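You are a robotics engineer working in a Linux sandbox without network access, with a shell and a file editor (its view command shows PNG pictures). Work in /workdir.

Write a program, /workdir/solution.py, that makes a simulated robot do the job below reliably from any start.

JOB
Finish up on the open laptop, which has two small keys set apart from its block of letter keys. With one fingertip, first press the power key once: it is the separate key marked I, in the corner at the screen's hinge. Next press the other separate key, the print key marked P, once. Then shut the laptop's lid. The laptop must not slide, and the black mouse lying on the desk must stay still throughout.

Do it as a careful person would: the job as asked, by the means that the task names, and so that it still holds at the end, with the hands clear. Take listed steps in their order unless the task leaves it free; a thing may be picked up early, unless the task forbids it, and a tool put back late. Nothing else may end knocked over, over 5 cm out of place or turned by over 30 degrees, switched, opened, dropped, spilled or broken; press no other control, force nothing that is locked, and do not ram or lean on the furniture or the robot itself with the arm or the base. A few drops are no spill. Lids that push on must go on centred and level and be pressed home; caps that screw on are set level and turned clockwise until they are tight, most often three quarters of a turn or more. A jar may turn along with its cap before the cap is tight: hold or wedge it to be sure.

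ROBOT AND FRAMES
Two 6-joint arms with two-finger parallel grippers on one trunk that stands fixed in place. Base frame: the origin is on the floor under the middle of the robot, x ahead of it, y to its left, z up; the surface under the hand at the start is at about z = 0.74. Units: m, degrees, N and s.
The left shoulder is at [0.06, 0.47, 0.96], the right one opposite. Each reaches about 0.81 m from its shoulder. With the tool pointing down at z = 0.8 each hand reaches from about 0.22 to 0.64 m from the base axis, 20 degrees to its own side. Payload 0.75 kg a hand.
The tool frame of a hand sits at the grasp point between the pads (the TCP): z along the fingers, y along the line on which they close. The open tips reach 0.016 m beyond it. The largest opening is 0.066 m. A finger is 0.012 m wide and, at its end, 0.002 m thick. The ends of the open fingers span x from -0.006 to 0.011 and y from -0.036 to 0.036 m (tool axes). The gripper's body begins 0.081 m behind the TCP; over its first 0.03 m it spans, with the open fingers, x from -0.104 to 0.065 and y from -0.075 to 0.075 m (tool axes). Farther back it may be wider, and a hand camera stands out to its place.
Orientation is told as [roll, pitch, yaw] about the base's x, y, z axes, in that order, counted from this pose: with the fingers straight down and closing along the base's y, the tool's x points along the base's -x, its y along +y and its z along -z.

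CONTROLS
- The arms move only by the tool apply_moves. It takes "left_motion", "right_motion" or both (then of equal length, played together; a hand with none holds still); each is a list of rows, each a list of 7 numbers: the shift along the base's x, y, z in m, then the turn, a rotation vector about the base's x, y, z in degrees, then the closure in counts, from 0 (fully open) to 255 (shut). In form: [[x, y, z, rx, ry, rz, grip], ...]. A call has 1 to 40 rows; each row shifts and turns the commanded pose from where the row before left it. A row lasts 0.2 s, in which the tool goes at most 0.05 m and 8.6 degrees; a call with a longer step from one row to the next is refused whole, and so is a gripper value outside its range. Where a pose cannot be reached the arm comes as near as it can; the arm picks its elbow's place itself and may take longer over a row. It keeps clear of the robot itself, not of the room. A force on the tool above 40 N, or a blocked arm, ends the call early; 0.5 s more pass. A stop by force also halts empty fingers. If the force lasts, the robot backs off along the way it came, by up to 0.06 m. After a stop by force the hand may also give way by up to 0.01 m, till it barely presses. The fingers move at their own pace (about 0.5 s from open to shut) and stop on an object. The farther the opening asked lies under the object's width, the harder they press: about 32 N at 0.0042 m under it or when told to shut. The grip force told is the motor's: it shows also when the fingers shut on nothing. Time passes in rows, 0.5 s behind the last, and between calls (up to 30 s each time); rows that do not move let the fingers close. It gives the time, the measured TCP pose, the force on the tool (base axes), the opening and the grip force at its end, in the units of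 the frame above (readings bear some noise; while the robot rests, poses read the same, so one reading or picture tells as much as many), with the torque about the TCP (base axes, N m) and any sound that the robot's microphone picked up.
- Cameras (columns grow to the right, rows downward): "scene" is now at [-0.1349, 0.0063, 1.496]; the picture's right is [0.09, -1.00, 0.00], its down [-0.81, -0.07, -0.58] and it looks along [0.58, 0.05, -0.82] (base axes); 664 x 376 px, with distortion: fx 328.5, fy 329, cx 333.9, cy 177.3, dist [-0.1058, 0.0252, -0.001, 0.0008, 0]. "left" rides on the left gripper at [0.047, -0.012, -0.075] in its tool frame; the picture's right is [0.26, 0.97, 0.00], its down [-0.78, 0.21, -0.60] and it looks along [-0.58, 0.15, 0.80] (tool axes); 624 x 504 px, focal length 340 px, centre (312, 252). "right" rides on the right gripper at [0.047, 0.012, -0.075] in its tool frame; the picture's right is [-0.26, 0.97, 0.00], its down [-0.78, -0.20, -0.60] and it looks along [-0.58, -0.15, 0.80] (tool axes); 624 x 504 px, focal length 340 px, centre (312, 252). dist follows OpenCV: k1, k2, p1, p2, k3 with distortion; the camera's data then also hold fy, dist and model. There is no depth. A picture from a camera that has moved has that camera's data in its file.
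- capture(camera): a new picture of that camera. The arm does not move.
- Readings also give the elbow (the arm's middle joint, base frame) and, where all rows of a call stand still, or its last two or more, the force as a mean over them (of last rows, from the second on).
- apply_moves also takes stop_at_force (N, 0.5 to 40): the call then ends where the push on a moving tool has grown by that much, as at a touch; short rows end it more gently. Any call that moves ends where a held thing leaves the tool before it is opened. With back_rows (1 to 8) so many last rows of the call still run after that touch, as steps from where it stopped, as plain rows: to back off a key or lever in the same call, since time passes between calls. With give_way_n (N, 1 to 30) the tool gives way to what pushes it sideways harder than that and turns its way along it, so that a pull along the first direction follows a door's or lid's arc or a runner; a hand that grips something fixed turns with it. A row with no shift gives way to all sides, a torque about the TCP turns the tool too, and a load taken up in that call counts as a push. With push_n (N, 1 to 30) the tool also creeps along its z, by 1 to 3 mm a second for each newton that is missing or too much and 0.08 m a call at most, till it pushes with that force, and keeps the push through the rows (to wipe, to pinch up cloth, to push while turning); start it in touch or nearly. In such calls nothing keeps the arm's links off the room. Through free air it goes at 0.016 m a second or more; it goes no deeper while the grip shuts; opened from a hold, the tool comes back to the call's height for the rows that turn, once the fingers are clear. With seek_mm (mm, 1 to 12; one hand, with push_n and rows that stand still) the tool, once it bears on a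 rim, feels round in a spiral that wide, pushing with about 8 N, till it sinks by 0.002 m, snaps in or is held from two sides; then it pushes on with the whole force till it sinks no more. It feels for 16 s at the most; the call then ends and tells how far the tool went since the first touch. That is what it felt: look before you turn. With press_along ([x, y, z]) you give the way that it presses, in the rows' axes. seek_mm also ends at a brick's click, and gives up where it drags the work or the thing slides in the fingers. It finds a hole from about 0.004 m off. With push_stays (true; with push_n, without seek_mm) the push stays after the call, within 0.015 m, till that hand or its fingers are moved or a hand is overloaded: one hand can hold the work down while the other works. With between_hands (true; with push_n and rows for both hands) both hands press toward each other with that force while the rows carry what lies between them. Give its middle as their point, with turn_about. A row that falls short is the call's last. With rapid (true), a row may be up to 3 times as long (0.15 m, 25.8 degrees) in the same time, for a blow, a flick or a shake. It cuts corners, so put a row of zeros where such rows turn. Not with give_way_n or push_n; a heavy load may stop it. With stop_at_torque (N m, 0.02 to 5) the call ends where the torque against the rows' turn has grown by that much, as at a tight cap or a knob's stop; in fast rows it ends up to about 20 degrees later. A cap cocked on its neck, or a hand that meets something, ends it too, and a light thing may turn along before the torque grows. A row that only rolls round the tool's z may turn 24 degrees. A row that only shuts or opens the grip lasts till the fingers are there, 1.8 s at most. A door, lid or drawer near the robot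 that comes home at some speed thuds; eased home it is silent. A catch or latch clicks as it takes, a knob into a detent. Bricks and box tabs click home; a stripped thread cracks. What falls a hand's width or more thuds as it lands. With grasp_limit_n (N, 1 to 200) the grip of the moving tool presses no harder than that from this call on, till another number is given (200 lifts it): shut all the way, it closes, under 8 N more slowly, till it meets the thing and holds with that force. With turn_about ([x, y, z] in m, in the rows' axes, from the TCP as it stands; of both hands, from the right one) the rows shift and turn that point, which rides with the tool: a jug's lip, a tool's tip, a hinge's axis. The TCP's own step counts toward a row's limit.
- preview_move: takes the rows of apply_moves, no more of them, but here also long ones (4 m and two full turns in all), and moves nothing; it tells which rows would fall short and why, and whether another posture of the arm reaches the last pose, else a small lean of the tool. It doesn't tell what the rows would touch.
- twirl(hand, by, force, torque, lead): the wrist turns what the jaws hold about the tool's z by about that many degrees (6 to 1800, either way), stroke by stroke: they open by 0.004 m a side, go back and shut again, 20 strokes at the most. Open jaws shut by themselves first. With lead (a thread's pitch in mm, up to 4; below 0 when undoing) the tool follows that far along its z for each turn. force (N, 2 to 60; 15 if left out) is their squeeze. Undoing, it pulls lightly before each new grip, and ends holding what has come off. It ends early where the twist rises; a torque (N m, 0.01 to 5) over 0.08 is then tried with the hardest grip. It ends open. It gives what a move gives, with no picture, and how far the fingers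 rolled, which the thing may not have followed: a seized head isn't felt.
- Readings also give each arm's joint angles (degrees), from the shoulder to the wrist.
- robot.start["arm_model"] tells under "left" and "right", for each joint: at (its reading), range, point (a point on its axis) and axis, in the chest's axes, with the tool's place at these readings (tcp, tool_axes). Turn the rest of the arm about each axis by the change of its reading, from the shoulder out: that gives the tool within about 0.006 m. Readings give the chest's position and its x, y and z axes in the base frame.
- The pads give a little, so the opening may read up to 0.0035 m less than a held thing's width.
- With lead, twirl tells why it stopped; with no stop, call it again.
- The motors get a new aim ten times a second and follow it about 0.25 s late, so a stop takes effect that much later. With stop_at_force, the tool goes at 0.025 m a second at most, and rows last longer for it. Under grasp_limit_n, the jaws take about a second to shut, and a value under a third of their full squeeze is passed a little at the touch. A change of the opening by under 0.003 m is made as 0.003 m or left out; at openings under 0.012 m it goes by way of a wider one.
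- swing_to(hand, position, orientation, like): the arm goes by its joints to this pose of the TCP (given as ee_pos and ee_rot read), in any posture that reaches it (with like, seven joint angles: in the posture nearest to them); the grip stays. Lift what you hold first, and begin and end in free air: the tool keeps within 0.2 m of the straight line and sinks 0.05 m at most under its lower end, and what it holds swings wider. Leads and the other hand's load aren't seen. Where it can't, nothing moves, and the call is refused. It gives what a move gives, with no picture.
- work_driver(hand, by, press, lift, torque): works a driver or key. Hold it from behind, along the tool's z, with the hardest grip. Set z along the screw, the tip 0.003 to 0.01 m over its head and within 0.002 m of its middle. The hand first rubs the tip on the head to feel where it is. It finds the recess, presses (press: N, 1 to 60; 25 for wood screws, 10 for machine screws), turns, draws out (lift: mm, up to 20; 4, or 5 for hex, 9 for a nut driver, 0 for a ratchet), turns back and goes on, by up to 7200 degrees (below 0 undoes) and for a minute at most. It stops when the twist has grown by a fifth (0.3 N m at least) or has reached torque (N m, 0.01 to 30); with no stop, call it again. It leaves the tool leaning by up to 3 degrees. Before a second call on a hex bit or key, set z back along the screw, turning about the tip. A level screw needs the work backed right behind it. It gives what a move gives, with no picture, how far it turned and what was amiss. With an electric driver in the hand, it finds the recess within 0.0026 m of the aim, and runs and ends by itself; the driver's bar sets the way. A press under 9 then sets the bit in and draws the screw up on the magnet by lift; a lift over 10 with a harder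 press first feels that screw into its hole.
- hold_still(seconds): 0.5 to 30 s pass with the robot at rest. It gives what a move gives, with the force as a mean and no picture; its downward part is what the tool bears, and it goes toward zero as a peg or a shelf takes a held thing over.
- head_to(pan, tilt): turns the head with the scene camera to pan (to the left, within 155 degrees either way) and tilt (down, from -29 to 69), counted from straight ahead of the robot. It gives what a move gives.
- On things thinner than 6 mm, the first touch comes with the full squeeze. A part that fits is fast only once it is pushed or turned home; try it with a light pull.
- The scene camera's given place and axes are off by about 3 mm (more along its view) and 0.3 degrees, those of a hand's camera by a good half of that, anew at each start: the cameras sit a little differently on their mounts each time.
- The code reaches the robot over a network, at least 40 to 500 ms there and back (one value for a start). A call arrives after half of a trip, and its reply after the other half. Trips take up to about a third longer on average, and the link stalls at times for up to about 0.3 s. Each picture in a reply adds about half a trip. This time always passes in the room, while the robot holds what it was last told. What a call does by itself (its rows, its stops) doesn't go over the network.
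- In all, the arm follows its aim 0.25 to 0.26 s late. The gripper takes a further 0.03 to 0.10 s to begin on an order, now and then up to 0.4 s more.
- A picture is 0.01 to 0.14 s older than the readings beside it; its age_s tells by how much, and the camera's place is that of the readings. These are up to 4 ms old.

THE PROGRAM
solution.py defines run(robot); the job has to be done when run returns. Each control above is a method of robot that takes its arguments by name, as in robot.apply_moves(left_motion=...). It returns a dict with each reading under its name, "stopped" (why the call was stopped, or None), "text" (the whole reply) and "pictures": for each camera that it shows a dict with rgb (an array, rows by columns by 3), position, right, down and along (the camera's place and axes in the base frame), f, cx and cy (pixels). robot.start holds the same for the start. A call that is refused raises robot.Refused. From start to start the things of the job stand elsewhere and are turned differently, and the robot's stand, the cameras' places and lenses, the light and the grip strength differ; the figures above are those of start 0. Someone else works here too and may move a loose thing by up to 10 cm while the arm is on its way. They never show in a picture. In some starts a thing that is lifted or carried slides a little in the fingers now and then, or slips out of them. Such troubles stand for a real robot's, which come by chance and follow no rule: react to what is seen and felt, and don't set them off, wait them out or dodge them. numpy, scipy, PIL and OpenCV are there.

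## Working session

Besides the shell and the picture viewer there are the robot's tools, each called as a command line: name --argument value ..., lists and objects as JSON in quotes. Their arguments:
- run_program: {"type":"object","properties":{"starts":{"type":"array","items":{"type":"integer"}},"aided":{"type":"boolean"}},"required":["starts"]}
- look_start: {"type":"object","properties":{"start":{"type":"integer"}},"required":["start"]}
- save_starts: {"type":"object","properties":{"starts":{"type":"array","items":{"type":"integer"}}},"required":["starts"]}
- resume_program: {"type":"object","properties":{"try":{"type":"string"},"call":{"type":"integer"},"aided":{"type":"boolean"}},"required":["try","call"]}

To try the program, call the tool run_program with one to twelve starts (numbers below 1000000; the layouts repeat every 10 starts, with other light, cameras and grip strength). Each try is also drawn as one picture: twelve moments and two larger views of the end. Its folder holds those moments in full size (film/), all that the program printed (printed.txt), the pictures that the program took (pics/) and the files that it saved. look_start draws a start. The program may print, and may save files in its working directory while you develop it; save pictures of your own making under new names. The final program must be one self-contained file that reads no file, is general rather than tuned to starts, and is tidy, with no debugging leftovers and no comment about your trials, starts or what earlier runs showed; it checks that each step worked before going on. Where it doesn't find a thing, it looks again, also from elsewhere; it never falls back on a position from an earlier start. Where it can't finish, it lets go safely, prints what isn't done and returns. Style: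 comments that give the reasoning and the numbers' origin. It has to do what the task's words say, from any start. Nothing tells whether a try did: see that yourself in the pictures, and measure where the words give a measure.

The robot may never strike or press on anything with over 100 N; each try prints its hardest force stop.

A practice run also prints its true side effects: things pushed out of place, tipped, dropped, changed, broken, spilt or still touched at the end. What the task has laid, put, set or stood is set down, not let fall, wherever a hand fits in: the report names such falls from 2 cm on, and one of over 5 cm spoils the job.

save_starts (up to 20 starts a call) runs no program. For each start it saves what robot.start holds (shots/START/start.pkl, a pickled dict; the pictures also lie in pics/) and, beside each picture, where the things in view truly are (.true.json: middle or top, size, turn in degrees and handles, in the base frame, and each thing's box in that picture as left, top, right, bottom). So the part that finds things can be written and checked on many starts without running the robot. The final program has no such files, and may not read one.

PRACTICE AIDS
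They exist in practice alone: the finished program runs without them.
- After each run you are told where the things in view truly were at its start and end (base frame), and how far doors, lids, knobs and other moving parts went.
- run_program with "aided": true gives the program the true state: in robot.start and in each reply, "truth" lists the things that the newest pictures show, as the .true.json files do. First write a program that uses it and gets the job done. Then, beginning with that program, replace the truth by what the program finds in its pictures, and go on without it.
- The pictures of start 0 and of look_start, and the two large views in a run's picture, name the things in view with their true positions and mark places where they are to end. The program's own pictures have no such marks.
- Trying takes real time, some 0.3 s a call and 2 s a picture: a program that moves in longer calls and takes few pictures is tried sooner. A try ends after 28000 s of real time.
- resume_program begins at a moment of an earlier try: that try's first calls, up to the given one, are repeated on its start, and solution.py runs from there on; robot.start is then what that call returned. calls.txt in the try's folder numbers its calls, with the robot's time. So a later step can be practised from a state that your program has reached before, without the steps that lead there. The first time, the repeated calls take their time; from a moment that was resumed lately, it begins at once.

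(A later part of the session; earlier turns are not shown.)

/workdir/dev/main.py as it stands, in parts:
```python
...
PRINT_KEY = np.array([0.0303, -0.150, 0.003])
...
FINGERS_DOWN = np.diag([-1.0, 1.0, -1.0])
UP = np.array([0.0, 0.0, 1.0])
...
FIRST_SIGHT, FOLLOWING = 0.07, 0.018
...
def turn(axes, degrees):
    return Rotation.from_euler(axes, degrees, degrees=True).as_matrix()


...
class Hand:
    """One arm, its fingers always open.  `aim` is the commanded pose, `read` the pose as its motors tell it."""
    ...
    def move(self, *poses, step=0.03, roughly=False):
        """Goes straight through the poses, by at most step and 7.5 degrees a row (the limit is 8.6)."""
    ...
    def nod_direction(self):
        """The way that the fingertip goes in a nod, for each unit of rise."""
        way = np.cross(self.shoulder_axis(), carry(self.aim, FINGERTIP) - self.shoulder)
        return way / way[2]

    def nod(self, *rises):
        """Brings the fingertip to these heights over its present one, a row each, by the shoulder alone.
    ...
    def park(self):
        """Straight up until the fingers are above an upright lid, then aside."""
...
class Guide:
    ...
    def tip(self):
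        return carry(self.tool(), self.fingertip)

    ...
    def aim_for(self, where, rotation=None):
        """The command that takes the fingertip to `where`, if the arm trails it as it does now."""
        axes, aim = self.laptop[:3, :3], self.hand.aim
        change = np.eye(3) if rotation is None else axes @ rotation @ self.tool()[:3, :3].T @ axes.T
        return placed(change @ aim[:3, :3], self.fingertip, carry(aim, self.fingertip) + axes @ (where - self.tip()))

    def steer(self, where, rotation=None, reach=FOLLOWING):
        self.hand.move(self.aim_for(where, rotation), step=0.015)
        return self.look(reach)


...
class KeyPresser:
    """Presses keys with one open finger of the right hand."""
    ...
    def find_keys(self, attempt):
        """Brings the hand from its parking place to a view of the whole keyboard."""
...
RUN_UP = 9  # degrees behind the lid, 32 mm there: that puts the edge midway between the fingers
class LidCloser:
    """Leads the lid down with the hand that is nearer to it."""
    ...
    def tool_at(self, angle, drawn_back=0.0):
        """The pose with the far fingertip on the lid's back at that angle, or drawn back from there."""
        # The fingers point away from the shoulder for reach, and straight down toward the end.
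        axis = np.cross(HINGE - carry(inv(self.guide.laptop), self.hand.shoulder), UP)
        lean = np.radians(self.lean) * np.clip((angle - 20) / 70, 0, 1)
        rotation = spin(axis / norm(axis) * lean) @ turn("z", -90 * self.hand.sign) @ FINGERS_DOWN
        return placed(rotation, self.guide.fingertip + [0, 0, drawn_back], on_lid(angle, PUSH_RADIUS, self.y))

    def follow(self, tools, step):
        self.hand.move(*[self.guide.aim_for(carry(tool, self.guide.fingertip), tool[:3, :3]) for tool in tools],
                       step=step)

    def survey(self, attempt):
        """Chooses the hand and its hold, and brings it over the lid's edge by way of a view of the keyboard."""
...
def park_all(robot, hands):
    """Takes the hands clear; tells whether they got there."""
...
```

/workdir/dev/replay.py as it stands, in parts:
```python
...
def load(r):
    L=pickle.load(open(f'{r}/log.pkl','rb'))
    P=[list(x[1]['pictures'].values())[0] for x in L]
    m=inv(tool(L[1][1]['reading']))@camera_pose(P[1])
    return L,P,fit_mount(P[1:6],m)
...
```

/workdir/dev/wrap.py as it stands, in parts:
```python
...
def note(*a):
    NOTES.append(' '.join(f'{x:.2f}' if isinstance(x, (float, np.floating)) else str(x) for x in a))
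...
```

```bash
cd /workdir; cat dev/creep.py; python - <<'EOF'
import pickle,glob
for f in sorted(glob.glob('/workdir/runs/032*/log.pkl')):
    out=[];last=None
    for i,(cam,rep) in enumerate(pickle.load(open(f,'rb'))):
        T={t['name']:t for t in rep.get('truth',[])}
        m=T.get('mouse')
        if m:
            v=(m['middle'][0],m['middle'][1],m.get('turned',m.get('turn')))
            if v!=last: out.append(f'{i}{cam[0]}:{v[0]*1e3:.0f},{v[1]*1e3:.0f},{v[2]}')
            last=v
    print(f[-15:-8],' '.join(out))
EOF
cat runs/032_start48/notes.txt runs/032_start40/notes.txt | cut -c1-150
```

```text
"""sub-pixel displacement of the mat's right part (with the mouse) between scene pictures of a run"""
import pickle,sys,re
def note(*a): pass
exec(open('/workdir/dev/main.py').read())
np.set_printoptions(precision=1,suppress=True,linewidth=170)
def creep(run,every=False):
    L=[r['pictures']['scene'] for c,r in pickle.load(open(run+'/log.pkl','rb')) if c=='scene']
    laptop=open_laptop_in(L[0])
    my=laptop[1,3]; 
    cell=0.001
    xs=np.arange(-0.16,0.16,cell)+laptop[0,3]; ys=np.arange(-0.33,my-0.20,cell)
    def plan(p):
        im=plan_view(p,inv(pose(position=[0,0,0.743]))@camera_pose(p),np.log(p['rgb'].mean(2)+20.),xs,ys)
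        return cv2.GaussianBlur(im,(0,0),1.5)-cv2.GaussianBlur(im,(0,0),12)
    a=plan(L[0]); out=[]
    for p in (L[1:] if every else L[-1:]):
        W=np.eye(2,3,dtype=np.float32)
        try:
            cc,W=cv2.findTransformECC(a,plan(p),W,cv2.MOTION_EUCLIDEAN,(3,100,1e-6),None,1)
        except cv2.error: out.append('fail'); continue
        def d(x,y):
            u=np.array([(y-ys[0])/cell,(x-xs[0])/cell]); v=W[:,:2]@u+W[:,2]-u; return v[::-1]
        out.append(f"mouse{d(laptop[0,3],-0.21)} rot {np.degrees(-W[1,0]):.2f} cc {cc:.2f}")
    return out
if __name__=='__main__':
    every=sys.argv[1]=='-a'
    for r in sys.argv[1+every:]:
        print(r,*creep(r,every),sep='\n  ' if every else ' ')
FOUND [376. 130. 759.] 100.00 lid 100.2
#6 tip [  20.7 -149.   262.8] change [0.7 4.1 0.6] lid 100.2
#7 tip [  49.9 -146.7  148.8] change [-5.2 -0.5 -2.7] lid 100.2
#8 tip [  77.8 -153.5   72.5] change [-3.7  0.9 -0.8] lid 100.2
#9 tip [  94. -147.   47.] change [-0.3 -0.3 -0.3] lid 100.2
#10 tip [  94.5 -145.6   31.7] change [-0.9 -0.3 -1. ] lid 100.2
#11 tip [  95.1 -144.7   24.3] change [0.3 0.8 1. ] lid 100.2
#12 tip [  93.7 -148.4    5.9] change [0. 0. 0.] lid 100.2
HOVER [1.7 1.6 2.9] rot [-1.3  1.1 -0.1]
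    heard: click, click call 13
#14 tip [  -0.8 -144.9  153.5] change [3.9 2.7 3.5] lid 102.0
#15 tip [  14.3 -147.3  101.2] change [-2.2  0.7 -0.8] lid 102.0
#16 tip [  30.1 -149.4   44.5] change [-2.1  0.9 -1.1] lid 102.0
#17 tip [  31.1 -148.2   30.2] change [-0.7  0.3  1. ] lid 102.0
#18 tip [  33.5 -145.4   20.7] change [ 0.3 -0.   0.1] lid 102.0
#19 tip [  31.8 -147.3    6.2] change [-0.9  0.6 -0.8] lid 102.0
HOVER [1.5 2.7 3.2] rot [0.  0.3 0.6]
    heard: click call 20
FOUND [376. 130. 759.] 103.00 lid 103.0
#21 tip [ 15.4 142.3 309.6] change [-5.4 -8.   1.4] lid 103.0
EXC in follow Trouble('the left arm fell short (out of reach)')
EXC in survey Trouble('the left arm fell short (out of reach)')
FOUND [376. 130. 759.] 103.00 lid 103.0
#24 tip [ -3.3 181.5 313.3] change [-3.6 -8.   3.4] lid 103.0
FOLLOW angle 103.00 lean 10 0.04 r 307.50 ang 103.10 y 51.93 h 291.99 [-7.9, 6.3, -1.2] lid 103.0
FOLLOW angle 103.00 lean 10 0.04 r 259.94 ang 107.87 y 43.32 h 239.90 [10.0, -5.3, -0.1] lid 103.0
SURVEY angle 107.20 lean 10 0.04 r 259.94 ang 107.87 y 43.32 h 239.90 [10.0, -5.3, -0.1] lid 103.0
FOLLOW angle 107.20 lean 10 0.04 r 219.57 ang 115.91 y 38.87 h 190.01 [4.8, -2.7, 6.7] lid 103.0
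FOLLOW angle 107.20 lean 10 0.04 r 192.08 ang 6.08 y 30.15 h 12.83 [2.7, -1.0, 6.3] lid 2.0
EASE_HOME angle 6.08 lean 10 0.04 r 191.47 ang 3.86 y 29.88 h 5.39 [0.2, -1.3, 14.1] lid -0.0
FOUND [380.  77. 759.] 99.50 lid 100.2
#6 tip [  18.4 -156.   260.1] change [-2.1 -0.3 -3.4] lid 100.2
#7 tip [  52.9 -144.7  150.5] change [-1.2 -1.1 -0.4] lid 100.2
#8 tip [  79.9 -151.7   76.7] change [-0.1  0.4  0.1] lid 100.2
#9 tip [  90.3 -148.4   44. ] change [-0.7 -0.3 -0.6] lid 100.2
#10 tip [  95.9 -147.7   29.5] change [ 0.1  0.1 -0.3] lid 100.2
#11 tip [  97.4 -146.1   22.9] change [-0.   0.1  0.8] lid 100.2
#12 tip [  93.4 -147.1    6.7] change [0. 0. 0.] lid 100.2
HOVER [1.4 2.9 3.7] rot [-1.3  1.5  0.4]
    heard: click call 13
#14 tip [  -3.4 -145.6  156.4] change [-0.2 -1.7  0.2] lid 100.5
#15 tip [  18.1 -147.    95.1] change [ 0.2 -0.1 -0.2] lid 100.5
#16 tip [  30.4 -148.3   44.3] change [-0.1 -0.2 -0.2] lid 100.5
#17 tip [  32.5 -147.4   30. ] change [-0.1 -0.2  0.5] lid 100.5
#18 tip [  33.7 -146.6   21.2] change [-0.2 -0.  -0.1] lid 100.5
#19 tip [  31.9 -149.     8.8] change [ 0.2 -0.1  0.1] lid 100.5
HOVER [1.6 1.  5.8] rot [0.2 0.4 0.2]
    heard: click call 20
FOUND [380.  78. 759.] 100.00 lid 100.7
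#21 tip [ 27.7 152.2 309.8] change [5.1 3.2 1. ] lid 100.7
FOLLOW angle 100.00 lean 10 0.10 r 301.50 ang 101.12 y 116.63 h 288.33 [-22.2, 11.9, -13.0] lid 100.7
FOLLOW angle 100.00 lean 10 0.10 r 267.88 ang 104.76 y 111.47 h 251.54 [6.4, -1.7, 6.9] lid 100.7
SURVEY angle 102.40 lean 10 0.10 r 267.88 ang 104.76 y 111.47 h 251.54 [6.4, -1.7, 6.9] lid 100.7
FOLLOW angle 102.40 lean 10 0.10 r 203.67 ang 113.68 y 107.48 h 179.02 [6.2, -1.7, 5.8] lid 100.7
FOLLOW angle 102.40 lean 10 0.10 r 198.20 ang 10.37 y 101.97 h 28.19 [3.3, -1.3, 7.2] lid 9.3
EASE_HOME angle 10.37 lean 10 0.10 r 195.65 ang 0.63 y 103.99 h -5.36 [-1.4, 1.1, 19.6] lid -0.0Traceback (most recent call last):
  File "<stdin>", line 8, in <module>
KeyError: 'middle'
```

```bash
cd /workdir; python - <<'EOF'
import pickle,glob
L=pickle.load(open('/workdir/runs/032_start40/log.pkl','rb'))
for t in L[0][1]['truth']:
    if t['name'] in('mouse','laptop','desk mat','laptop power key','laptop lid'): print(t)
print(L[0][1].keys())
for f in sorted(glob.glob('/workdir/runs/032*/log.pkl')):
    out=[];last=None
    for i,(cam,rep) in enumerate(pickle.load(open(f,'rb'))):
        T={t['name']:t for t in rep.get('truth',[])}
        m=T.get('mouse')
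        if m:
            c=[v for k,v in m.items() if isinstance(v,list) and len(v)==3][0]
            v=(c[0],c[1],m.get('turn'))
            if v!=last: out.append(f'{i}{cam[0]}:{v[0]*1e3:.0f},{v[1]*1e3:.0f},{v[2]}')
            last=v
    print(f[-15:-8],' '.join(out))
EOF
grep -h "SURVEY\|EASE\|FOLLOW" runs/032*/notes.txt | cut -c1-130
```

```text
{'name': 'laptop power key', 'centre': [0.472, -0.07, 0.759], 'handles': [[0.472, -0.07, 0.762]], 'moves': 'slides', 'axis': [0.0, 0.0, -1.0], 'now': -0.0, 'shut_open': [0.0, 0.003]}
{'name': 'laptop lid', 'centre': [0.524, 0.08, 0.88], 'handles': [[0.545, 0.08, 0.998]], 'moves': 'turns', 'axis': [0.0, 1.0, 0.0], 'pivot': [0.499, 0.08, 0.764], 'now': 100.2, 'shut_open': [0.0, 105.0]}
{'name': 'mouse', 'centre': [0.397, -0.207, 0.76], 'size': [0.062, 0.103, 0.034], 'yaw': 130.0, 'tilt': 0, 'foot_top_z': [0.743, 0.777]}
dict_keys(['stopped', 'text', 'taken', 'truth', 'pictures', 'reading'])
start40 0s:397,-207,None 20s:398,-207,None 23s:400,-209,None
start41 0s:467,-170,None 20s:467,-171,None 23s:467,-172,None
start42 0s:464,-258,None 13r:465,-258,None 23s:466,-259,None
start43 0s:319,-184,None 23s:317,-185,None
start44 0s:501,-194,None 23s:502,-194,None
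start45 0s:334,-213,None 23s:334,-214,None
start46 0s:351,-281,None 20s:352,-281,None 23s:352,-284,None
start47 0s:327,-163,None
start48 0s:335,-160,None 20s:334,-160,None 26s:333,-162,None
start49 0s:482,-222,None 13r:482,-223,None 23s:484,-223,None
FOLLOW angle 100.00 lean 10 0.10 r 301.50 ang 101.12 y 116.63 h 288.33 [-22.2, 11.9, -13.0] lid 100.7
FOLLOW angle 100.00 lean 10 0.10 r 267.88 ang 104.76 y 111.47 h 251.54 [6.4, -1.7, 6.9] lid 100.7
SURVEY angle 102.40 lean 10 0.10 r 267.88 ang 104.76 y 111.47 h 251.54 [6.4, -1.7, 6.9] lid 100.7
FOLLOW angle 102.40 lean 10 0.10 r 203.67 ang 113.68 y 107.48 h 179.02 [6.2, -1.7, 5.8] lid 100.7
FOLLOW angle 102.40 lean 10 0.10 r 198.20 ang 10.37 y 101.97 h 28.19 [3.3, -1.3, 7.2] lid 9.3
EASE_HOME angle 10.37 lean 10 0.10 r 195.65 ang 0.63 y 103.99 h -5.36 [-1.4, 1.1, 19.6] lid -0.0
FOLLOW angle 100.00 lean 10 0.10 r 311.59 ang 101.28 y 112.45 h 298.07 [-24.9, 12.0, -12.9] lid 101.1
FOLLOW angle 100.00 lean 10 0.10 r 246.09 ang 106.61 y 109.50 h 228.32 [27.9, -15.5, 6.4] lid 101.1
SURVEY angle 103.20 lean 10 0.10 r 246.09 ang 106.61 y 109.50 h 228.32 [27.9, -15.5, 6.4] lid 101.1
FOLLOW angle 103.20 lean 10 0.10 r 217.46 ang 112.83 y 103.90 h 192.93 [13.6, -6.7, 5.0] lid 101.1
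FOLLOW angle 103.20 lean 10 0.10 r 193.78 ang 9.27 y 99.61 h 23.70 [2.7, -1.6, 6.5] lid 8.1
EASE_HOME angle 9.27 lean 10 0.10 r 191.09 ang 0.45 y 99.86 h -5.98 [-1.6, 0.8, 19.2] lid -0.0
FOLLOW angle 100.00 lean 15 0.10 r 305.22 ang 99.98 y 123.32 h 293.10 [-20.9, 12.1, -11.5] lid 100.8
FOLLOW angle 100.00 lean 15 0.10 r 267.25 ang 104.40 y 116.30 h 251.35 [6.2, -3.7, 7.1] lid 100.8
SURVEY angle 104.60 lean 15 0.10 r 267.25 ang 104.40 y 116.30 h 251.35 [6.2, -3.7, 7.1] lid 100.8
FOLLOW angle 104.60 lean 15 0.10 r 207.23 ang 116.25 y 105.44 h 178.35 [3.2, -1.4, 5.1] lid 100.8
FOLLOW angle 104.60 lean 15 0.10 r 189.68 ang 6.40 y 100.56 h 13.64 [1.9, -0.8, 6.9] lid 6.5
EASE_HOME angle 6.40 lean 15 0.10 r 188.38 ang -0.93 y 101.38 h -10.55 [1.0, 0.2, 12.5] lid -0.0
FOLLOW angle 100.50 lean 10 0.10 r 295.18 ang 101.78 y 117.14 h 281.47 [-21.9, 11.4, -10.0] lid 100.8
FOLLOW angle 100.50 lean 10 0.10 r 266.96 ang 104.95 y 109.83 h 250.42 [9.2, -5.5, 7.5] lid 100.8
SURVEY angle 100.30 lean 10 0.10 r 266.96 ang 104.95 y 109.83 h 250.42 [9.2, -5.5, 7.5] lid 100.8
FOLLOW angle 100.30 lean 10 0.10 r 207.08 ang 110.27 y 101.24 h 186.76 [2.5, 0.2, 5.4] lid 100.8
FOLLOW angle 100.30 lean 10 0.10 r 209.00 ang 12.18 y 95.50 h 36.60 [1.8, -1.8, 7.6] lid 10.1
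EASE_HOME angle 12.18 lean 10 0.10 r 205.49 ang 2.33 y 96.36 h 0.85 [-0.4, -1.3, 17.6] lid -0.0
FOLLOW angle 100.00 lean 20 0.10 r 286.04 ang 97.24 y 109.93 h 276.26 [-17.6, 8.5, -7.0] lid 101.6
FOLLOW angle 100.00 lean 20 0.10 r 264.82 ang 102.18 y 111.85 h 251.36 [0.5, -2.3, 7.2] lid 101.6
SURVEY angle 100.00 lean 20 0.10 r 264.82 ang 102.18 y 111.85 h 251.36 [0.5, -2.3, 7.2] lid 101.6
FOLLOW angle 100.00 lean 20 0.10 r 201.02 ang 110.77 y 104.66 h 180.46 [1.8, 0.5, 5.8] lid 101.6
FOLLOW angle 100.00 lean 20 0.10 r 208.72 ang 13.10 y 131.33 h 39.81 [0.8, -0.8, 6.5] lid 10.5
EASE_HOME angle 13.10 lean 20 0.10 r 206.81 ang 3.35 y 132.24 h 4.58 [-2.1, 3.0, 15.9] lid -0.0
FOLLOW angle 100.00 lean 10 0.10 r 303.69 ang 101.33 y 113.89 h 290.26 [-26.4, 14.2, -15.1] lid 101.4
FOLLOW angle 100.00 lean 10 0.10 r 263.80 ang 105.04 y 106.05 h 247.26 [15.1, -8.2, 8.1] lid 101.4
SURVEY angle 102.00 lean 10 0.10 r 263.80 ang 105.04 y 106.05 h 247.26 [15.1, -8.2, 8.1] lid 101.4
FOLLOW angle 102.00 lean 10 0.10 r 212.56 ang 111.91 y 101.92 h 189.71 [5.5, -2.3, 6.9] lid 101.4
FOLLOW angle 102.00 lean 10 0.10 r 197.79 ang 9.42 y 91.43 h 24.88 [3.7, -2.6, 7.5] lid 7.3
EASE_HOME angle 9.42 lean 10 0.10 r 196.37 ang 1.75 y 90.34 h -1.49 [0.0, 0.4, 18.2] lid -0.0
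FOLLOW angle 101.50 lean 20 0.10 r 286.15 ang 99.50 y 119.90 h 274.73 [-18.7, 11.7, -7.8] lid 100.9
FOLLOW angle 101.50 lean 20 0.10 r 266.07 ang 103.44 y 112.84 h 251.28 [3.9, -3.0, 7.5] lid 100.9
SURVEY angle 98.90 lean 20 0.10 r 266.07 ang 103.44 y 112.84 h 251.28 [3.9, -3.0, 7.5] lid 100.9
FOLLOW angle 98.90 lean 20 0.10 r 202.16 ang 109.54 y 102.54 h 183.01 [1.0, 1.2, 4.1] lid 100.9
FOLLOW angle 98.90 lean 20 0.10 r 208.72 ang 13.10 y 105.88 h 39.81 [2.9, -2.8, 7.5] lid 10.4
EASE_HOME angle 13.10 lean 20 0.10 r 205.63 ang 3.20 y 105.18 h 3.96 [-0.8, 0.3, 13.2] lid -0.0
FOLLOW angle 100.00 lean 10 0.10 r 305.70 ang 101.43 y 107.63 h 292.14 [-25.1, 12.8, -13.9] lid 101.4
FOLLOW angle 100.00 lean 10 0.10 r 248.53 ang 106.02 y 109.75 h 231.38 [28.2, -15.4, 7.3] lid 101.4
SURVEY angle 104.20 lean 10 0.10 r 248.53 ang 106.02 y 109.75 h 231.38 [28.2, -15.4, 7.3] lid 101.4
FOLLOW angle 104.20 lean 10 0.10 r 226.01 ang 112.70 y 105.36 h 201.01 [4.5, -2.1, 6.9] lid 101.4
FOLLOW angle 104.20 lean 10 0.10 r 193.27 ang 7.65 y 116.03 h 18.21 [2.7, -1.8, 7.1] lid 6.7
EASE_HOME angle 7.65 lean 10 0.10 r 191.70 ang 0.42 y 117.31 h -6.08 [0.9, -1.8, 13.7] lid -0.0
FOLLOW angle 103.00 lean 10 0.04 r 307.50 ang 103.10 y 51.93 h 291.99 [-7.9, 6.3, -1.2] lid 103.0
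FOLLOW angle 103.00 lean 10 0.04 r 259.94 ang 107.87 y 43.32 h 239.90 [10.0, -5.3, -0.1] lid 103.0
SURVEY angle 107.20 lean 10 0.04 r 259.94 ang 107.87 y 43.32 h 239.90 [10.0, -5.3, -0.1] lid 103.0
FOLLOW angle 107.20 lean 10 0.04 r 219.57 ang 115.91 y 38.87 h 190.01 [4.8, -2.7, 6.7] lid 103.0
FOLLOW angle 107.20 lean 10 0.04 r 192.08 ang 6.08 y 30.15 h 12.83 [2.7, -1.0, 6.3] lid 2.0
EASE_HOME angle 6.08 lean 10 0.04 r 191.47 ang 3.86 y 29.88 h 5.39 [0.2, -1.3, 14.1] lid -0.0
FOLLOW angle 99.50 lean 10 0.10 r 306.58 ang 100.97 y 102.96 h 293.47 [-26.1, 13.1, -14.8] lid 101.2
FOLLOW angle 99.50 lean 10 0.10 r 250.44 ang 105.49 y 107.67 h 233.84 [29.5, -16.0, 8.2] lid 101.2
SURVEY angle 103.10 lean 10 0.10 r 250.44 ang 105.49 y 107.67 h 233.84 [29.5, -16.0, 8.2] lid 101.2
FOLLOW angle 103.10 lean 10 0.10 r 216.68 ang 112.44 y 106.62 h 192.77 [13.0, -7.6, 7.3] lid 101.2
FOLLOW angle 103.10 lean 10 0.10 r 193.66 ang 9.22 y 116.51 h 23.52 [4.1, -3.1, 7.8] lid 7.6
EASE_HOME angle 9.22 lean 10 0.10 r 191.33 ang 1.08 y 118.57 h -3.89 [0.0, 0.4, 16.8] lid -0.0
```

```bash
cd /workdir; cat > dev/mouse.py <<'EOF'
import pickle,sys
for r in sys.argv[1:]:
    out=[];last=None;first=None
    for i,(cam,rep) in enumerate(pickle.load(open(r+'/log.pkl','rb'))):
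        T={t['name']:t for t in rep.get('truth',[])}
        m=T.get('mouse')
        if m:
            v=(m['centre'][0],m['centre'][1],m['yaw'])
            first=first or v
            if v!=last: out.append(f"{i}{cam[0]}[{T.get('laptop lid',{}).get('now')}]:{(v[0]-first[0])*1e3:.0f},{(v[1]-first[1])*1e3:.0f},{v[2]-first[2]:.0f}")
            last=v
    print(r[5:],' '.join(out[1:][-14:]))
EOF
python dev/mouse.py runs/022* runs/032* runs/023* runs/027* ; grep -n "taken" -m2 -r runs/032_start40/calls.txt; tail -22 runs/032_start40/calls.txt | cut -c1-200
```

```text
022_start1 3s[87.9]:0,-1,0 17s[-0.0]:0,0,1
022_start3 18s[-0.0]:0,-1,0 19s[-0.0]:1,-1,0
022_start4 2l[102.6]:0,-1,0 3s[92.5]:-3,-2,0 5s[56.8]:-3,-3,0 6s[38.7]:-2,-3,0 17s[-0.0]:-1,-3,0
032_start40 20s[100.7]:1,0,0 23s[-0.0]:3,-2,5
032_start41 20s[101.1]:0,-1,0 23s[-0.0]:0,-2,0
032_start42 13r[100.6]:1,0,1 20s[100.8]:1,0,0 23s[-0.0]:2,-1,0
032_start43 23s[-0.0]:-2,-1,-4
032_start44 23s[-0.0]:1,0,0
032_start45 23s[-0.0]:0,-1,-1
032_start46 20s[100.9]:1,0,0 23s[-0.0]:1,-3,1
032_start47 13r[101.3]:0,0,-1 23s[-0.0]:0,0,0
032_start48 20s[103.0]:-1,0,0 26s[-0.0]:-2,-2,0
032_start49 13r[100.6]:0,-1,0 23s[-0.0]:2,-1,1
023_start2 13r[100.8]:0,-1,0
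023_start4 
023_start8 
027_start12 1r[104.6]:2,0,0
027_start2 1r[103.6]:-2,-2,1
027_start22 1r[105.0]:0,-4,0 9s[105.0]:-1,-1,-1
027_start32 1r[105.0]:5,2,1
48 55.3 s apply_moves
49 55.4 s capture
50 57.5 s apply_moves
51 58.7 s apply_moves
52 58.8 s capture
53 61.0 s apply_moves
54 69.6 s apply_moves
55 74.2 s apply_moves
56 75.7 s apply_moves
57 77.0 s apply_moves
58 78.5 s apply_moves
59 79.9 s apply_moves
60 81.3 s apply_moves
61 82.7 s apply_moves
62 84.1 s apply_moves
63 85.5 s apply_moves
64 86.9 s apply_moves
65 88.3 s apply_moves
66 89.7 s apply_moves
67 95.2 s apply_moves
68 96.0 s swing_to
69 96.1 s capture
```

```bash
cd /workdir; python - <<'EOF'
import glob,numpy as np,collections
H=collections.defaultdict(list)
for f in glob.glob('runs/031_*'):
    L=[l.split() for l in open(f+'/notes.txt') if l.startswith('PAR')]
    for r,q in zip(L,L[1:]):
        if r[1]=='skip': continue
        lit,c,u,stop=map(int,r[2:6]); flip=int(q[2])!=lit; l0,l1=map(float,r[6:8])
        if l0<104.3:
            H['good' if c+u==1 and flip else 'bad'].append(round(l1-l0,1)); 
for k,v in H.items(): print(k,len(v),sorted(collections.Counter(v).items()))
EOF
grep -h PAR runs/031_start9/notes.txt | head -40 | awk '{print $2,$3,$4,$7,$8}' | paste - - - -; ls dev/toy; python -c "import mujoco; print(mujoco.__version__)"
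```

```text
bad 24 [(0.0, 3), (0.1, 3), (0.2, 2), (0.3, 3), (0.4, 2), (0.5, 1), (0.6, 5), (0.9, 1), (1.0, 1), (1.2, 2), (1.6, 1)]
good 89 [(-0.2, 2), (-0.1, 2), (0.0, 4), (0.1, 10), (0.2, 14), (0.3, 6), (0.4, 7), (0.5, 15), (0.6, 10), (0.7, 3), (0.8, 6), (0.9, 2), (1.0, 3), (1.1, 3), (1.2, 1), (1.5, 1)]
f9r 0 1 100.20 100.60	skip 0 0 100.60 100.60	skip 0 0 100.60 100.60	f15 0 1 100.60 100.60
f9g 1 1 100.60 100.80	skip 0 0 100.80 100.80	slowg 0 1 100.80 102.00	f9r 1 1 102.00 102.20
f15 0 1 102.20 103.40	f9 0 2 103.40 104.00	v25 1 1 104.00 104.50	f9g 0 1 104.50 105.00
f9r 1 2 105.00 105.00	slowg 1 2 105.00 104.50	f15 1 1 104.50 105.00	f9g 0 1 105.00 104.90
v25 1 1 104.90 105.00	f9 0 2 105.00 105.00	f9r 0 1 105.00 105.00	f9g 1 1 105.00 105.00
f9 0 1 105.00 105.00	f15 1 1 105.00 105.00	slowg 1 1 105.00 105.00	skip 0 0 105.00 105.00
v25 0 2 105.00 105.00	slowg 0 2 105.00 105.00	f9 0 1 105.00 105.00	f15 1 1 105.00 104.80
f9r 0 2 104.80 105.00	f9g 1 1 105.00 105.00	f9r 1 1 105.00 105.00	f9g 0 1 105.00 105.00
f15 1 1 105.00 105.00	v25 0 2 105.00 105.00	f9 0 2 105.00 104.90	slowg 1 1 104.90 104.70
slowg 0 1 104.70 104.80	f9g 1 1 104.80 105.00	v25 0 1 105.00 105.00	f9 1 2 105.00 105.00
a.txt
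b.txt
cmp.py
col.py
col2.py
dyn.py
rs.py
3.10.0
```

```bash
cd /workdir; grep -il "deck\b" dev/exp*.py; wc -l dev/toy/*.py; cat dev/toy/dyn.py | head -70; head -30 dev/toy/col2.py; for r in 014 015 016 017 018 019 020 021; do d=$(ls -d runs/${r}_* | head -1); echo "== $r $(ls -d runs/${r}_* | wc -l)"; grep -h -o "^RES [^ ]* [^ ]*" $d/notes.txt 2>/dev/null| sort | uniq -c | head -8 | paste -s; done
```

```text
  17 dev/toy/cmp.py
  22 dev/toy/col.py
  27 dev/toy/col2.py
  30 dev/toy/dyn.py
  12 dev/toy/rs.py
 108 total
import mujoco, numpy as np, sys, itertools
from scipy.spatial.transform import Rotation as Ro
V=np.array([[x,y,z] for z,xs,ys in ((0,(-.002,.008),(0,.002)),(-.021,(-.011,.0105),(0,.016)),(-.09,(-.02,.02),(0,.03))) for x in xs for y in ys])
R=Ro.from_euler('xyz',[12,-25,12],degrees=True).as_matrix()@np.diag([1,-1,-1.])
P=V@R.T; low=P[P[:,2].argmin()]; Q=Ro.from_matrix(R).as_quat()[[3,0,1,2]]
def s(v): return ' '.join(map(str,v))
def build(mk=.002,k=300,c=0.5,dt=.002,cone='elliptic',imp=10,noslip=0,condim=4,mu=1.,ref=.004,integ='implicitfast',solimp='.95 .99 .001',it=100):
    return mujoco.MjModel.from_xml_string(f'''<mujoco><option timestep="{dt}" cone="{cone}" impratio="{imp}" noslip_iterations="{noslip}" integrator="{integ}" iterations="{it}"/>
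<default><geom solref="{ref} 1" solimp="{solimp}"/></default>
<asset><mesh name="f" vertex="{s(V.ravel())}"/></asset><worldbody><geom type="box" size="1 1 .02" pos="0 0 -.02"/>
<body pos="0 -.08 .0015"><freejoint/><geom type="box" size=".15 .3 .0015" mass=".1"/></body>
<body pos="0 0 .011"><freejoint/><geom type="box" size=".122 .172 .008" mass="1.2"/>
 <body pos=".119 0 .013" euler="0 100 0"><joint name="lid" axis="0 1 0" frictionloss=".5" damping=".01"/><geom type="box" size=".12 .172 .003" pos="-.12 0 .003" mass=".4"/></body>
 <body pos=".092 -.15 .008"><joint name="key" type="slide" axis="0 0 -1" range="0 .003" stiffness="{k}" springref="-.001" damping="{c}" solreflimit="{ref} 1"/><geom type="box" size=".007 .007 .003" mass="{mk}"/></body></body>
<body pos=".092 -.15 .025" gravcomp="1">{''.join(f'<joint name="{n}" type="slide" axis="{a}" armature="1" damping="60" frictionloss="5"/>' for n,a in zip('xyz',('1 0 0','0 1 0','0 0 1')))}
<geom type="mesh" mesh="f" pos="{s(-low)}" quat="{s(Q)}" mass=".3" condim="{condim}" friction="{mu} .005 .0005"/></body>
</worldbody><actuator><position joint="x" kp="750"/><position joint="y" kp="750"/><position joint="z" kp="750"/></actuator></mujoco>''')
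def stroke(m,speed=.005,slant=(.3,.4),trace=False):
    d=mujoco.MjData(m); mujoco.mj_step(m,d,300); K=m.joint('key').qposadr[0]; Z=m.joint('z').qposadr[0]; L=m.joint('lid').qposadr[0]
    lead=0; acc=0; l0=d.qpos[L]; T=[]
    for i in range(int((0.013/speed+.6)/m.opt.timestep)):
        z=min(0.013,i*m.opt.timestep*speed); d.ctrl[:]=-np.array([slant[0]*z+.0066*(slant[0]>0),slant[1]*z+.0066*(slant[1]>0),z+.0066])
        mujoco.mj_step(m,d)
        lead=max(lead,d.qpos[K]-max(0,-d.qpos[Z]-.003)); acc=max(acc,np.linalg.norm(d.qacc[6:9])); T.append([d.qpos[K],-d.qpos[Z]-.003])
    return (lead*1e3,acc,np.degrees(d.qpos[L]-l0))+((np.array(T),) if trace else ())
if __name__=='__main__':
    for mk,c,cone,noslip,condim,mu in itertools.product((.0005,.003),(0,1),('elliptic','pyramidal'),(0,4),(3,6),(1,2)):
        r=stroke(build(mk=mk,c=c,cone=cone,noslip=noslip,condim=condim,mu=mu))
        if r[0]>.4 or r[1]>3: print(mk,c,cone,noslip,condim,mu,np.round(r,2))
    print('done',np.round(r,2))
import mujoco, numpy as np, sys
from scipy.spatial.transform import Rotation as Ro
rng=np.random.default_rng(0)
def s(v): return ' '.join(map(str,np.ravel(v)))
V0=np.array([[x,y,z] for z,xs,ys in ((0,(-.002,.008),(0,.002)),(-.021,(-.011,.0105),(0,.016)),(-.09,(-.02,.02),(0,.03))) for x in xs for y in ys])
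def rounded(V,r,n):
    u=rng.normal(size=(n,3)); u/=np.linalg.norm(u,axis=1)[:,None]
    return (V[:,None]+r*u).reshape(-1,3)
B=np.array([[x,y,z] for x in(-.006,.006) for y in (0,.002) for z in (0,-.024)])
K=np.array([[x,y,z] for x in(-.007,.007) for y in (-.007,.007) for z in (0,-.006)])
for fn,V in (('round',rounded(V0,.0008,60)),('box',B),('plain',V0)):
  for kn,k in (('box','<geom type="box" size=".007 .007 .003" pos="0 0 -.003"/>'),('kmesh','<geom type="mesh" mesh="k"/>')):
   for margin in (0,.001):
    g='<geom type="box" size=".006 .001 .012" pos="0 .001 -.012"/>' if fn=='box' else '<geom type="mesh" mesh="f"/>'
    m=mujoco.MjModel.from_xml_string(f'''<mujoco><default><geom margin="{margin}"/></default><asset><mesh name="f" vertex="{s(V)}"/><mesh name="k" vertex="{s(K)}"/></asset>
    <worldbody><body pos=".47 -.07 .762" euler="0.01 0.02 -90"><joint type="slide"/>{k}</body><body><freejoint/>{g}</body></worldbody></mujoco>''')
    d=mujoco.MjData(m); bad=miss=tilt=0; N=30000; worst=0
    Rs=Ro.from_euler('xyz',np.array([12,-25,12])+rng.normal(0,2,(N,3)),degrees=True)*Ro.from_matrix(np.diag([1,-1,-1.])); M=Rs.as_matrix(); Q=Rs.as_quat()[:,[3,0,1,2]]
    for i in range(N):
        P=V@M[i].T; low=P[P[:,2].argmin()]
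        pen=10**rng.uniform(-5,-2.5)
        d.qpos[1:4]=np.array([.47,-.07,.762])+[*rng.uniform(-.003,.003,2),-pen]-low; d.qpos[4:8]=Q[i]
        mujoco.mj_kinematics(m,d); mujoco.mj_collision(m,d)
        if d.ncon==0: miss+=pen>2e-5
        elif d.contact.dist.min()<-pen-2e-4: bad+=1; worst=min(worst,d.contact.dist.min())
        elif abs(d.contact.frame[:,2]).min()<.9: tilt+=1
    print(fn,kn,margin,'bad',bad,'miss',miss,'tilt',tilt,'worst',worst)
== 014 2

== 015 2

== 016 2

== 017 1

== 018 1
      1 RES r12 p0	      1 RES r35 p-22
== 019 1
      1 RES bottom 1.8	      1 RES touch 0.0
== 020 1
      4 RES A cycle	      1 RES A hover	      4 RES R cycle	      1 RES R hover
== 021 6
      1 RES A {'n':
```

```bash
cd /workdir; cat > dev/exp33.py <<'EOF'

def run(robot):
    hands = left, hand = Hand(robot, "left"), Hand(robot, "right")
    park_all(robot, hands)
    def T(n, k='now', d=np.nan): return {t['name']: t for t in robot.last.get('truth', [])}.get(n, {}).get(k, d)
    C = LidCloser(robot, hands); C.survey(0); a = C.angle + RUN_UP
    C.follow([C.tool_at(a, 0.07), C.tool_at(a)], 0.012)
    while T('laptop lid') > 92.5:
        a -= 2; C.follow([C.tool_at(a + 1), C.tool_at(a)], 0.02)
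    C.follow([C.tool_at(a + 6), C.tool_at(a + 6, 0.07)], 0.012); left.park()
    note('lid now', T('laptop lid'))
    P = KeyPresser(hand); P.find_keys(0); G = P.guide
    ROT = turn("xyz", [12, -25, 12]) @ turn("z", 180) @ FINGERS_DOWN
    G.steer(PRINT_KEY + [-0.04, 0, 0.14], ROT, FIRST_SIGHT)
    for rnd in range(2):
      for name, site in SITES.items():
        site = np.array(site, float); see = name in ('P', 'nearP')
        try:
            hand.move(G.aim_for(G.tip() + UP * 0.03, ROT), step=0.02)
            if see: G.steer(site + [-0.02, 0, 0.10], ROT, FIRST_SIGHT)
            for k in range(7):
                go = (lambda w, r=None: G.steer(w, r)) if see else (lambda w, r=None: hand.move(G.aim_for(w, r), step=0.015))
                hand.move(G.aim_for(site + [-0.012, 0, 0.075], ROT), step=0.02)
                slant = G.laptop[:3, :3].T @ hand.nod_direction()
                hand.move(G.aim_for(site + slant * 0.021 + UP * 0.024), step=0.015)
                hand.move(G.aim_for(site + slant * 0.021 + UP * 0.010), step=0.015)
                go(site + slant * 0.021)
                hand.nod(*np.linspace(0, site[2] + 0.004 - G.tip()[2], 4)[1:])
                robot.capture(camera='scene'); robot.log[:] = []
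                l0, m0, c0 = T('laptop lid'), T('mouse', 'centre', [0, 0]), hand.clicks
                hand.nod(site[2] - 0.018 - G.tip()[2]); f = hand.force; z = (G.tip() - site)[2] * 1e3; l1 = T('laptop lid')
                hand.nod(0.035, 0.055)
                m1 = T('mouse', 'centre', [0, 0])
                note('SITE', name, l0, l1 - l0, T('laptop lid') - l1, hand.clicks - c0, z, f[2], (m1[0] - m0[0]) * 1e3, (m1[1] - m0[1]) * 1e3)
        except Trouble as e:
            note('SITE trouble', name, str(e)[:60]); hand.park(); P.find_keys(0); G = P.guide
            G.steer(PRINT_KEY + [-0.04, 0, 0.14], ROT, FIRST_SIGHT)
    hand.park()
SITES = dict(P=PRINT_KEY, nearP=[0.005, -0.15, 0], middle=[-0.04, 0, 0], corner=[-0.10, -0.15, 0], mat=[-0.08, -0.27, -0.016])
EOF
cat dev/main.py dev/exp33.py dev/wrap.py > solution.py
```

```text
(no output)
```

run_program --starts '[1,4,9]' --aided true

```text
start 1: the program ran to its end; ended at 485 s after 404 calls; force stops 2, the hardest at 40 N; side effects: none; picture: runs/033_start1/film.png
truly, at the start (base frame, m): laptop power key middle [0.472, -0.07, 0.759], slid to -0.0 (shut 0.0, open 0.003); laptop print key middle [0.41, -0.07, 0.759], slid to -0.0 (shut 0.0, open 0.003); laptop lid middle [0.524, 0.08, 0.88], turned to 100.2 degrees (shut 0.0, open 105.0); mouse middle [0.467, -0.17, 0.76], turned 19.0 degrees; desk mat middle [0.38, 0.0, 0.741], turned -90.0 degrees; laptop middle [0.38, 0.08, 0.751], turned -90.0 degrees
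truly, at the end (base frame, m): laptop power key middle [0.476, -0.066, 0.759], slid to -0.0 (shut 0.0, open 0.003); laptop print key middle [0.414, -0.067, 0.759], slid to -0.0 (shut 0.0, open 0.003); laptop lid middle [0.511, 0.085, 0.882], turned to 93.0 degrees (shut 0.0, open 105.0); mouse middle [0.473, -0.168, 0.76], turned 20.0 degrees; brush water cup middle [0.515, -0.365, 0.781], turned 0.0 degrees; newspaper middle [0.56, 0.52, 0.896], its own corners [[0.436, 0.712, 0.896], [0.429, 0.332, 0.896], [0.684, 0.328, 0.897], [0.691, 0.708, 0.897]], 100% lying open; laptop middle [0.382, 0.082, 0.751], turned -89.0 degrees
truly, parts that move: laptop power key slides from 0 (shut) to 3 (open) mm: -0 at the start, -0 to -0 on the way, -0 at the end; laptop print key slides from 0 (shut) to 3 (open) mm: -0 at the start, -0 to 3 on the way, -0 at the end; laptop lid turns from 0 (shut) to 105 (open) degrees: 100.2 at the start, 92.2 to 100.2 on the way, 93 at the end; scanner lid turns from 0 (shut) to 70 (open) degrees: -0 at the start, -0 to -0 on the way, -0 at the end; printer output tray slides from 0 (shut) to 85 (open) mm: 75 at the start, 75 to 75 on the way, 75 at the end; card reader seven key slides from 0 (shut) to 3 (open) mm: -0 at the start, -0 to -0 on the way, -0 at the end; card reader eight key slides from 0 (shut) to 3 (open) mm: -0 at the start, -0 to -0 on the way, -0 at the end; card reader four key slides from 0 (shut) to 3 (open) mm: -0 at the start, -0 to -0 on the way, -0 at the end

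start 4: the program ran to its end; ended at 588 s after 538 calls; force stops 4, the hardest at 40 N; side effects: none; picture: runs/033_start4/film.png
truly, at the start (base frame, m): laptop power key middle [0.522, -0.07, 0.759], slid to -0.0 (shut 0.0, open 0.003); laptop print key middle [0.46, -0.07, 0.759], slid to -0.0 (shut 0.0, open 0.003); laptop lid middle [0.574, 0.08, 0.88], turned to 100.2 degrees (shut 0.0, open 105.0); mouse middle [0.501, -0.194, 0.76], turned 63.0 degrees; laptop middle [0.43, 0.08, 0.751], turned -90.0 degrees; desk mat middle [0.43, 0.0, 0.741], turned -90.0 degrees
truly, at the end (base frame, m): laptop lid middle [0.566, 0.085, 0.882], turned to 95.1 degrees (shut 0.0, open 105.0); mouse middle [0.507, -0.196, 0.76], turned 65.0 degrees
truly, parts that move: laptop power key slides from 0 (shut) to 3 (open) mm: -0 at the start, -0 to -0 on the way, -0 at the end; laptop print key slides from 0 (shut) to 3 (open) mm: -0 at the start, -0 to 3 on the way, -0 at the end; laptop lid turns from 0 (shut) to 105 (open) degrees: 100.2 at the start, 91.3 to 100.2 on the way, 95.1 at the end; scanner lid turns from 0 (shut) to 70 (open) degrees: -0 at the start, -0 to -0 on the way, -0 at the end; printer output tray slides from 0 (shut) to 85 (open) mm: 75 at the start, 75 to 75 on the way, 75 at the end; card reader one key slides from 0 (shut) to 3 (open) mm: -0 at the start, -0 to -0 on the way, -0 at the end; card reader power button slides from 0 (shut) to 3 (open) mm: -0 at the start, -0 to -0 on the way, -0 at the end

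start 9: the program ran to its end; ended at 475 s after 462 calls; force stops 2, the hardest at 40 N; side effects: none; picture: runs/033_start9/film.png
truly, at the start (base frame, m): laptop power key middle [0.472, -0.07, 0.759], slid to -0.0 (shut 0.0, open 0.003); laptop print key middle [0.41, -0.07, 0.759], slid to -0.0 (shut 0.0, open 0.003); laptop lid middle [0.524, 0.08, 0.88], turned to 100.2 degrees (shut 0.0, open 105.0); mouse middle [0.482, -0.222, 0.76], turned -8.0 degrees; laptop middle [0.38, 0.08, 0.751], turned -90.0 degrees; desk mat middle [0.38, 0.0, 0.741], turned -90.0 degrees
truly, at the end (base frame, m): laptop power key middle [0.48, -0.064, 0.759], slid to -0.0 (shut 0.0, open 0.003); laptop print key middle [0.418, -0.065, 0.759], slid to -0.0 (shut 0.0, open 0.003); laptop lid middle [0.514, 0.088, 0.882], turned to 93.3 degrees (shut 0.0, open 105.0); mouse middle [0.495, -0.216, 0.76], turned -5.0 degrees; brush water cup middle [0.515, -0.365, 0.781], turned 0.0 degrees; newspaper middle [0.56, 0.52, 0.896], its own corners [[0.436, 0.712, 0.896], [0.429, 0.332, 0.896], [0.684, 0.328, 0.897], [0.691, 0.708, 0.897]], 100% lying open
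truly, parts that move: laptop power key slides from 0 (shut) to 3 (open) mm: -0 at the start, -0 to -0 on the way, -0 at the end; laptop print key slides from 0 (shut) to 3 (open) mm: -0 at the start, -0 to 3 on the way, -0 at the end; laptop lid turns from 0 (shut) to 105 (open) degrees: 100.2 at the start, 90.2 to 100.2 on the way, 93.3 at the end; scanner lid turns from 0 (shut) to 70 (open) degrees: -0 at the start, -0 to -0 on the way, -0 at the end; printer output tray slides from 0 (shut) to 85 (open) mm: 75 at the start, 75 to 75 on the way, 75 at the end; card reader seven key slides from 0 (shut) to 3 (open) mm: -0 at the start, -0 to -0 on the way, -0 at the end; card reader eight key slides from 0 (shut) to 3 (open) mm: -0 at the start, -0 to -0 on the way, -0 at the end; card reader four key slides from 0 (shut) to 3 (open) mm: -0 at the start, -0 to -0 on the way, -0 at the end
```

```bash
cd /workdir; cat > dev/site.py <<'EOF'
import sys,collections,numpy as np
A=collections.defaultdict(list)
for f in sys.argv[1:]:
    for l in open(f+'/notes.txt'):
        r=l.split()
        if r[0]=='SITE':
            if r[1]=='trouble': A['!'+r[2]].append(0); continue
            A[r[1]].append(list(map(float,r[2:])))
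for k,v in A.items():
    if k[0]=='!': print(k,len(v)); continue
    v=np.array(v); print(k,len(v),'|dlid| down %.2f up %.2f'%tuple(np.nanmean(abs(v[:,1:3]),0)),'clicks',collections.Counter(v[:,3].astype(int).tolist()),'z %.1f Fz %.1f'%tuple(v[:,4:6].mean(0)),'mouse',np.abs(v[:,6:8]).mean(0).round(2))
    print('   ',' '.join('%d'%round(10*x) for x in v[:,1] if x==x))
EOF
mv dev/site.py dev/sites.py; python dev/sites.py runs/033*
```

```text
P 32 |dlid| down 0.05 up 0.03 clicks Counter({1: 29, 2: 2, 0: 1}) z -5.8 Fz 15.1 mouse [0.38 0.12]
    1 0 0 0 0 0 0 1 0 0 0 5 0 0 3 0 0 0 0 0 0 0 0 0 0 0 2 0 1 2 1 1
!P 3
nearP 35 |dlid| down 0.01 up 0.00 clicks Counter({0: 35}) z -3.1 Fz 18.2 mouse [0.31 0.17]
    0 0 0 0 0 0 0 0 0 1 0 0 0 0 0 0 0 0 0 0 0 0 0 0 1 0 0 0 0 0 0 0 0 0 1
!middle 5
!corner 6
!mat 4
!nearP 2
middle 12 |dlid| down 0.12 up 0.07 clicks Counter({0: 12}) z -1.6 Fz 15.8 mouse [0.83 0.33]
    1 0 0 1 0 1 1 1 5 5 0 0
mat 14 |dlid| down 0.08 up 0.02 clicks Counter({0: 14}) z -6.0 Fz 19.1 mouse [0.21 0.07]
    0 0 1 1 2 0 1 0 2 1 0 1 1 1
```

```bash
cd /workdir; grep -h "trouble\|STOPPED\|lid now" runs/033*/notes.txt | cut -c1-140 | sort | uniq -c; grep "^SITE" runs/033_start9/notes.txt | cut -d' ' -f2- | head -64 | paste - - | column -t | cut -c1-190
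```

```text
      3 SITE trouble P the right arm fell short (stopped in row 2 (right hand): the
      6 SITE trouble corner the right arm fell short (out of reach)
      4 SITE trouble mat the right arm fell short (out of reach)
      2 SITE trouble middle the right arm fell short (out of reach)
      1 SITE trouble middle the right arm fell short (stopped in row 1 (right hand): the
      2 SITE trouble middle the right arm fell short (stopped in row 2 (right hand): the
      1 SITE trouble nearP the right arm fell short (stopped in row 1 (right hand): the
      1 SITE trouble nearP the right arm fell short (stopped in row 2 (right hand): the
      2 STOPPED stopped in row 1 (right hand): the force on the tool passed its limit at 40 N (the readings are from after the stop); the commanded 
      6 STOPPED stopped in row 2 (right hand): the force on the tool passed its limit at 40 N (the readings are from after the stop); the commanded 
      1 lid now 90.20
      1 lid now 91.30
      1 lid now 92.20bash: column: command not found
```

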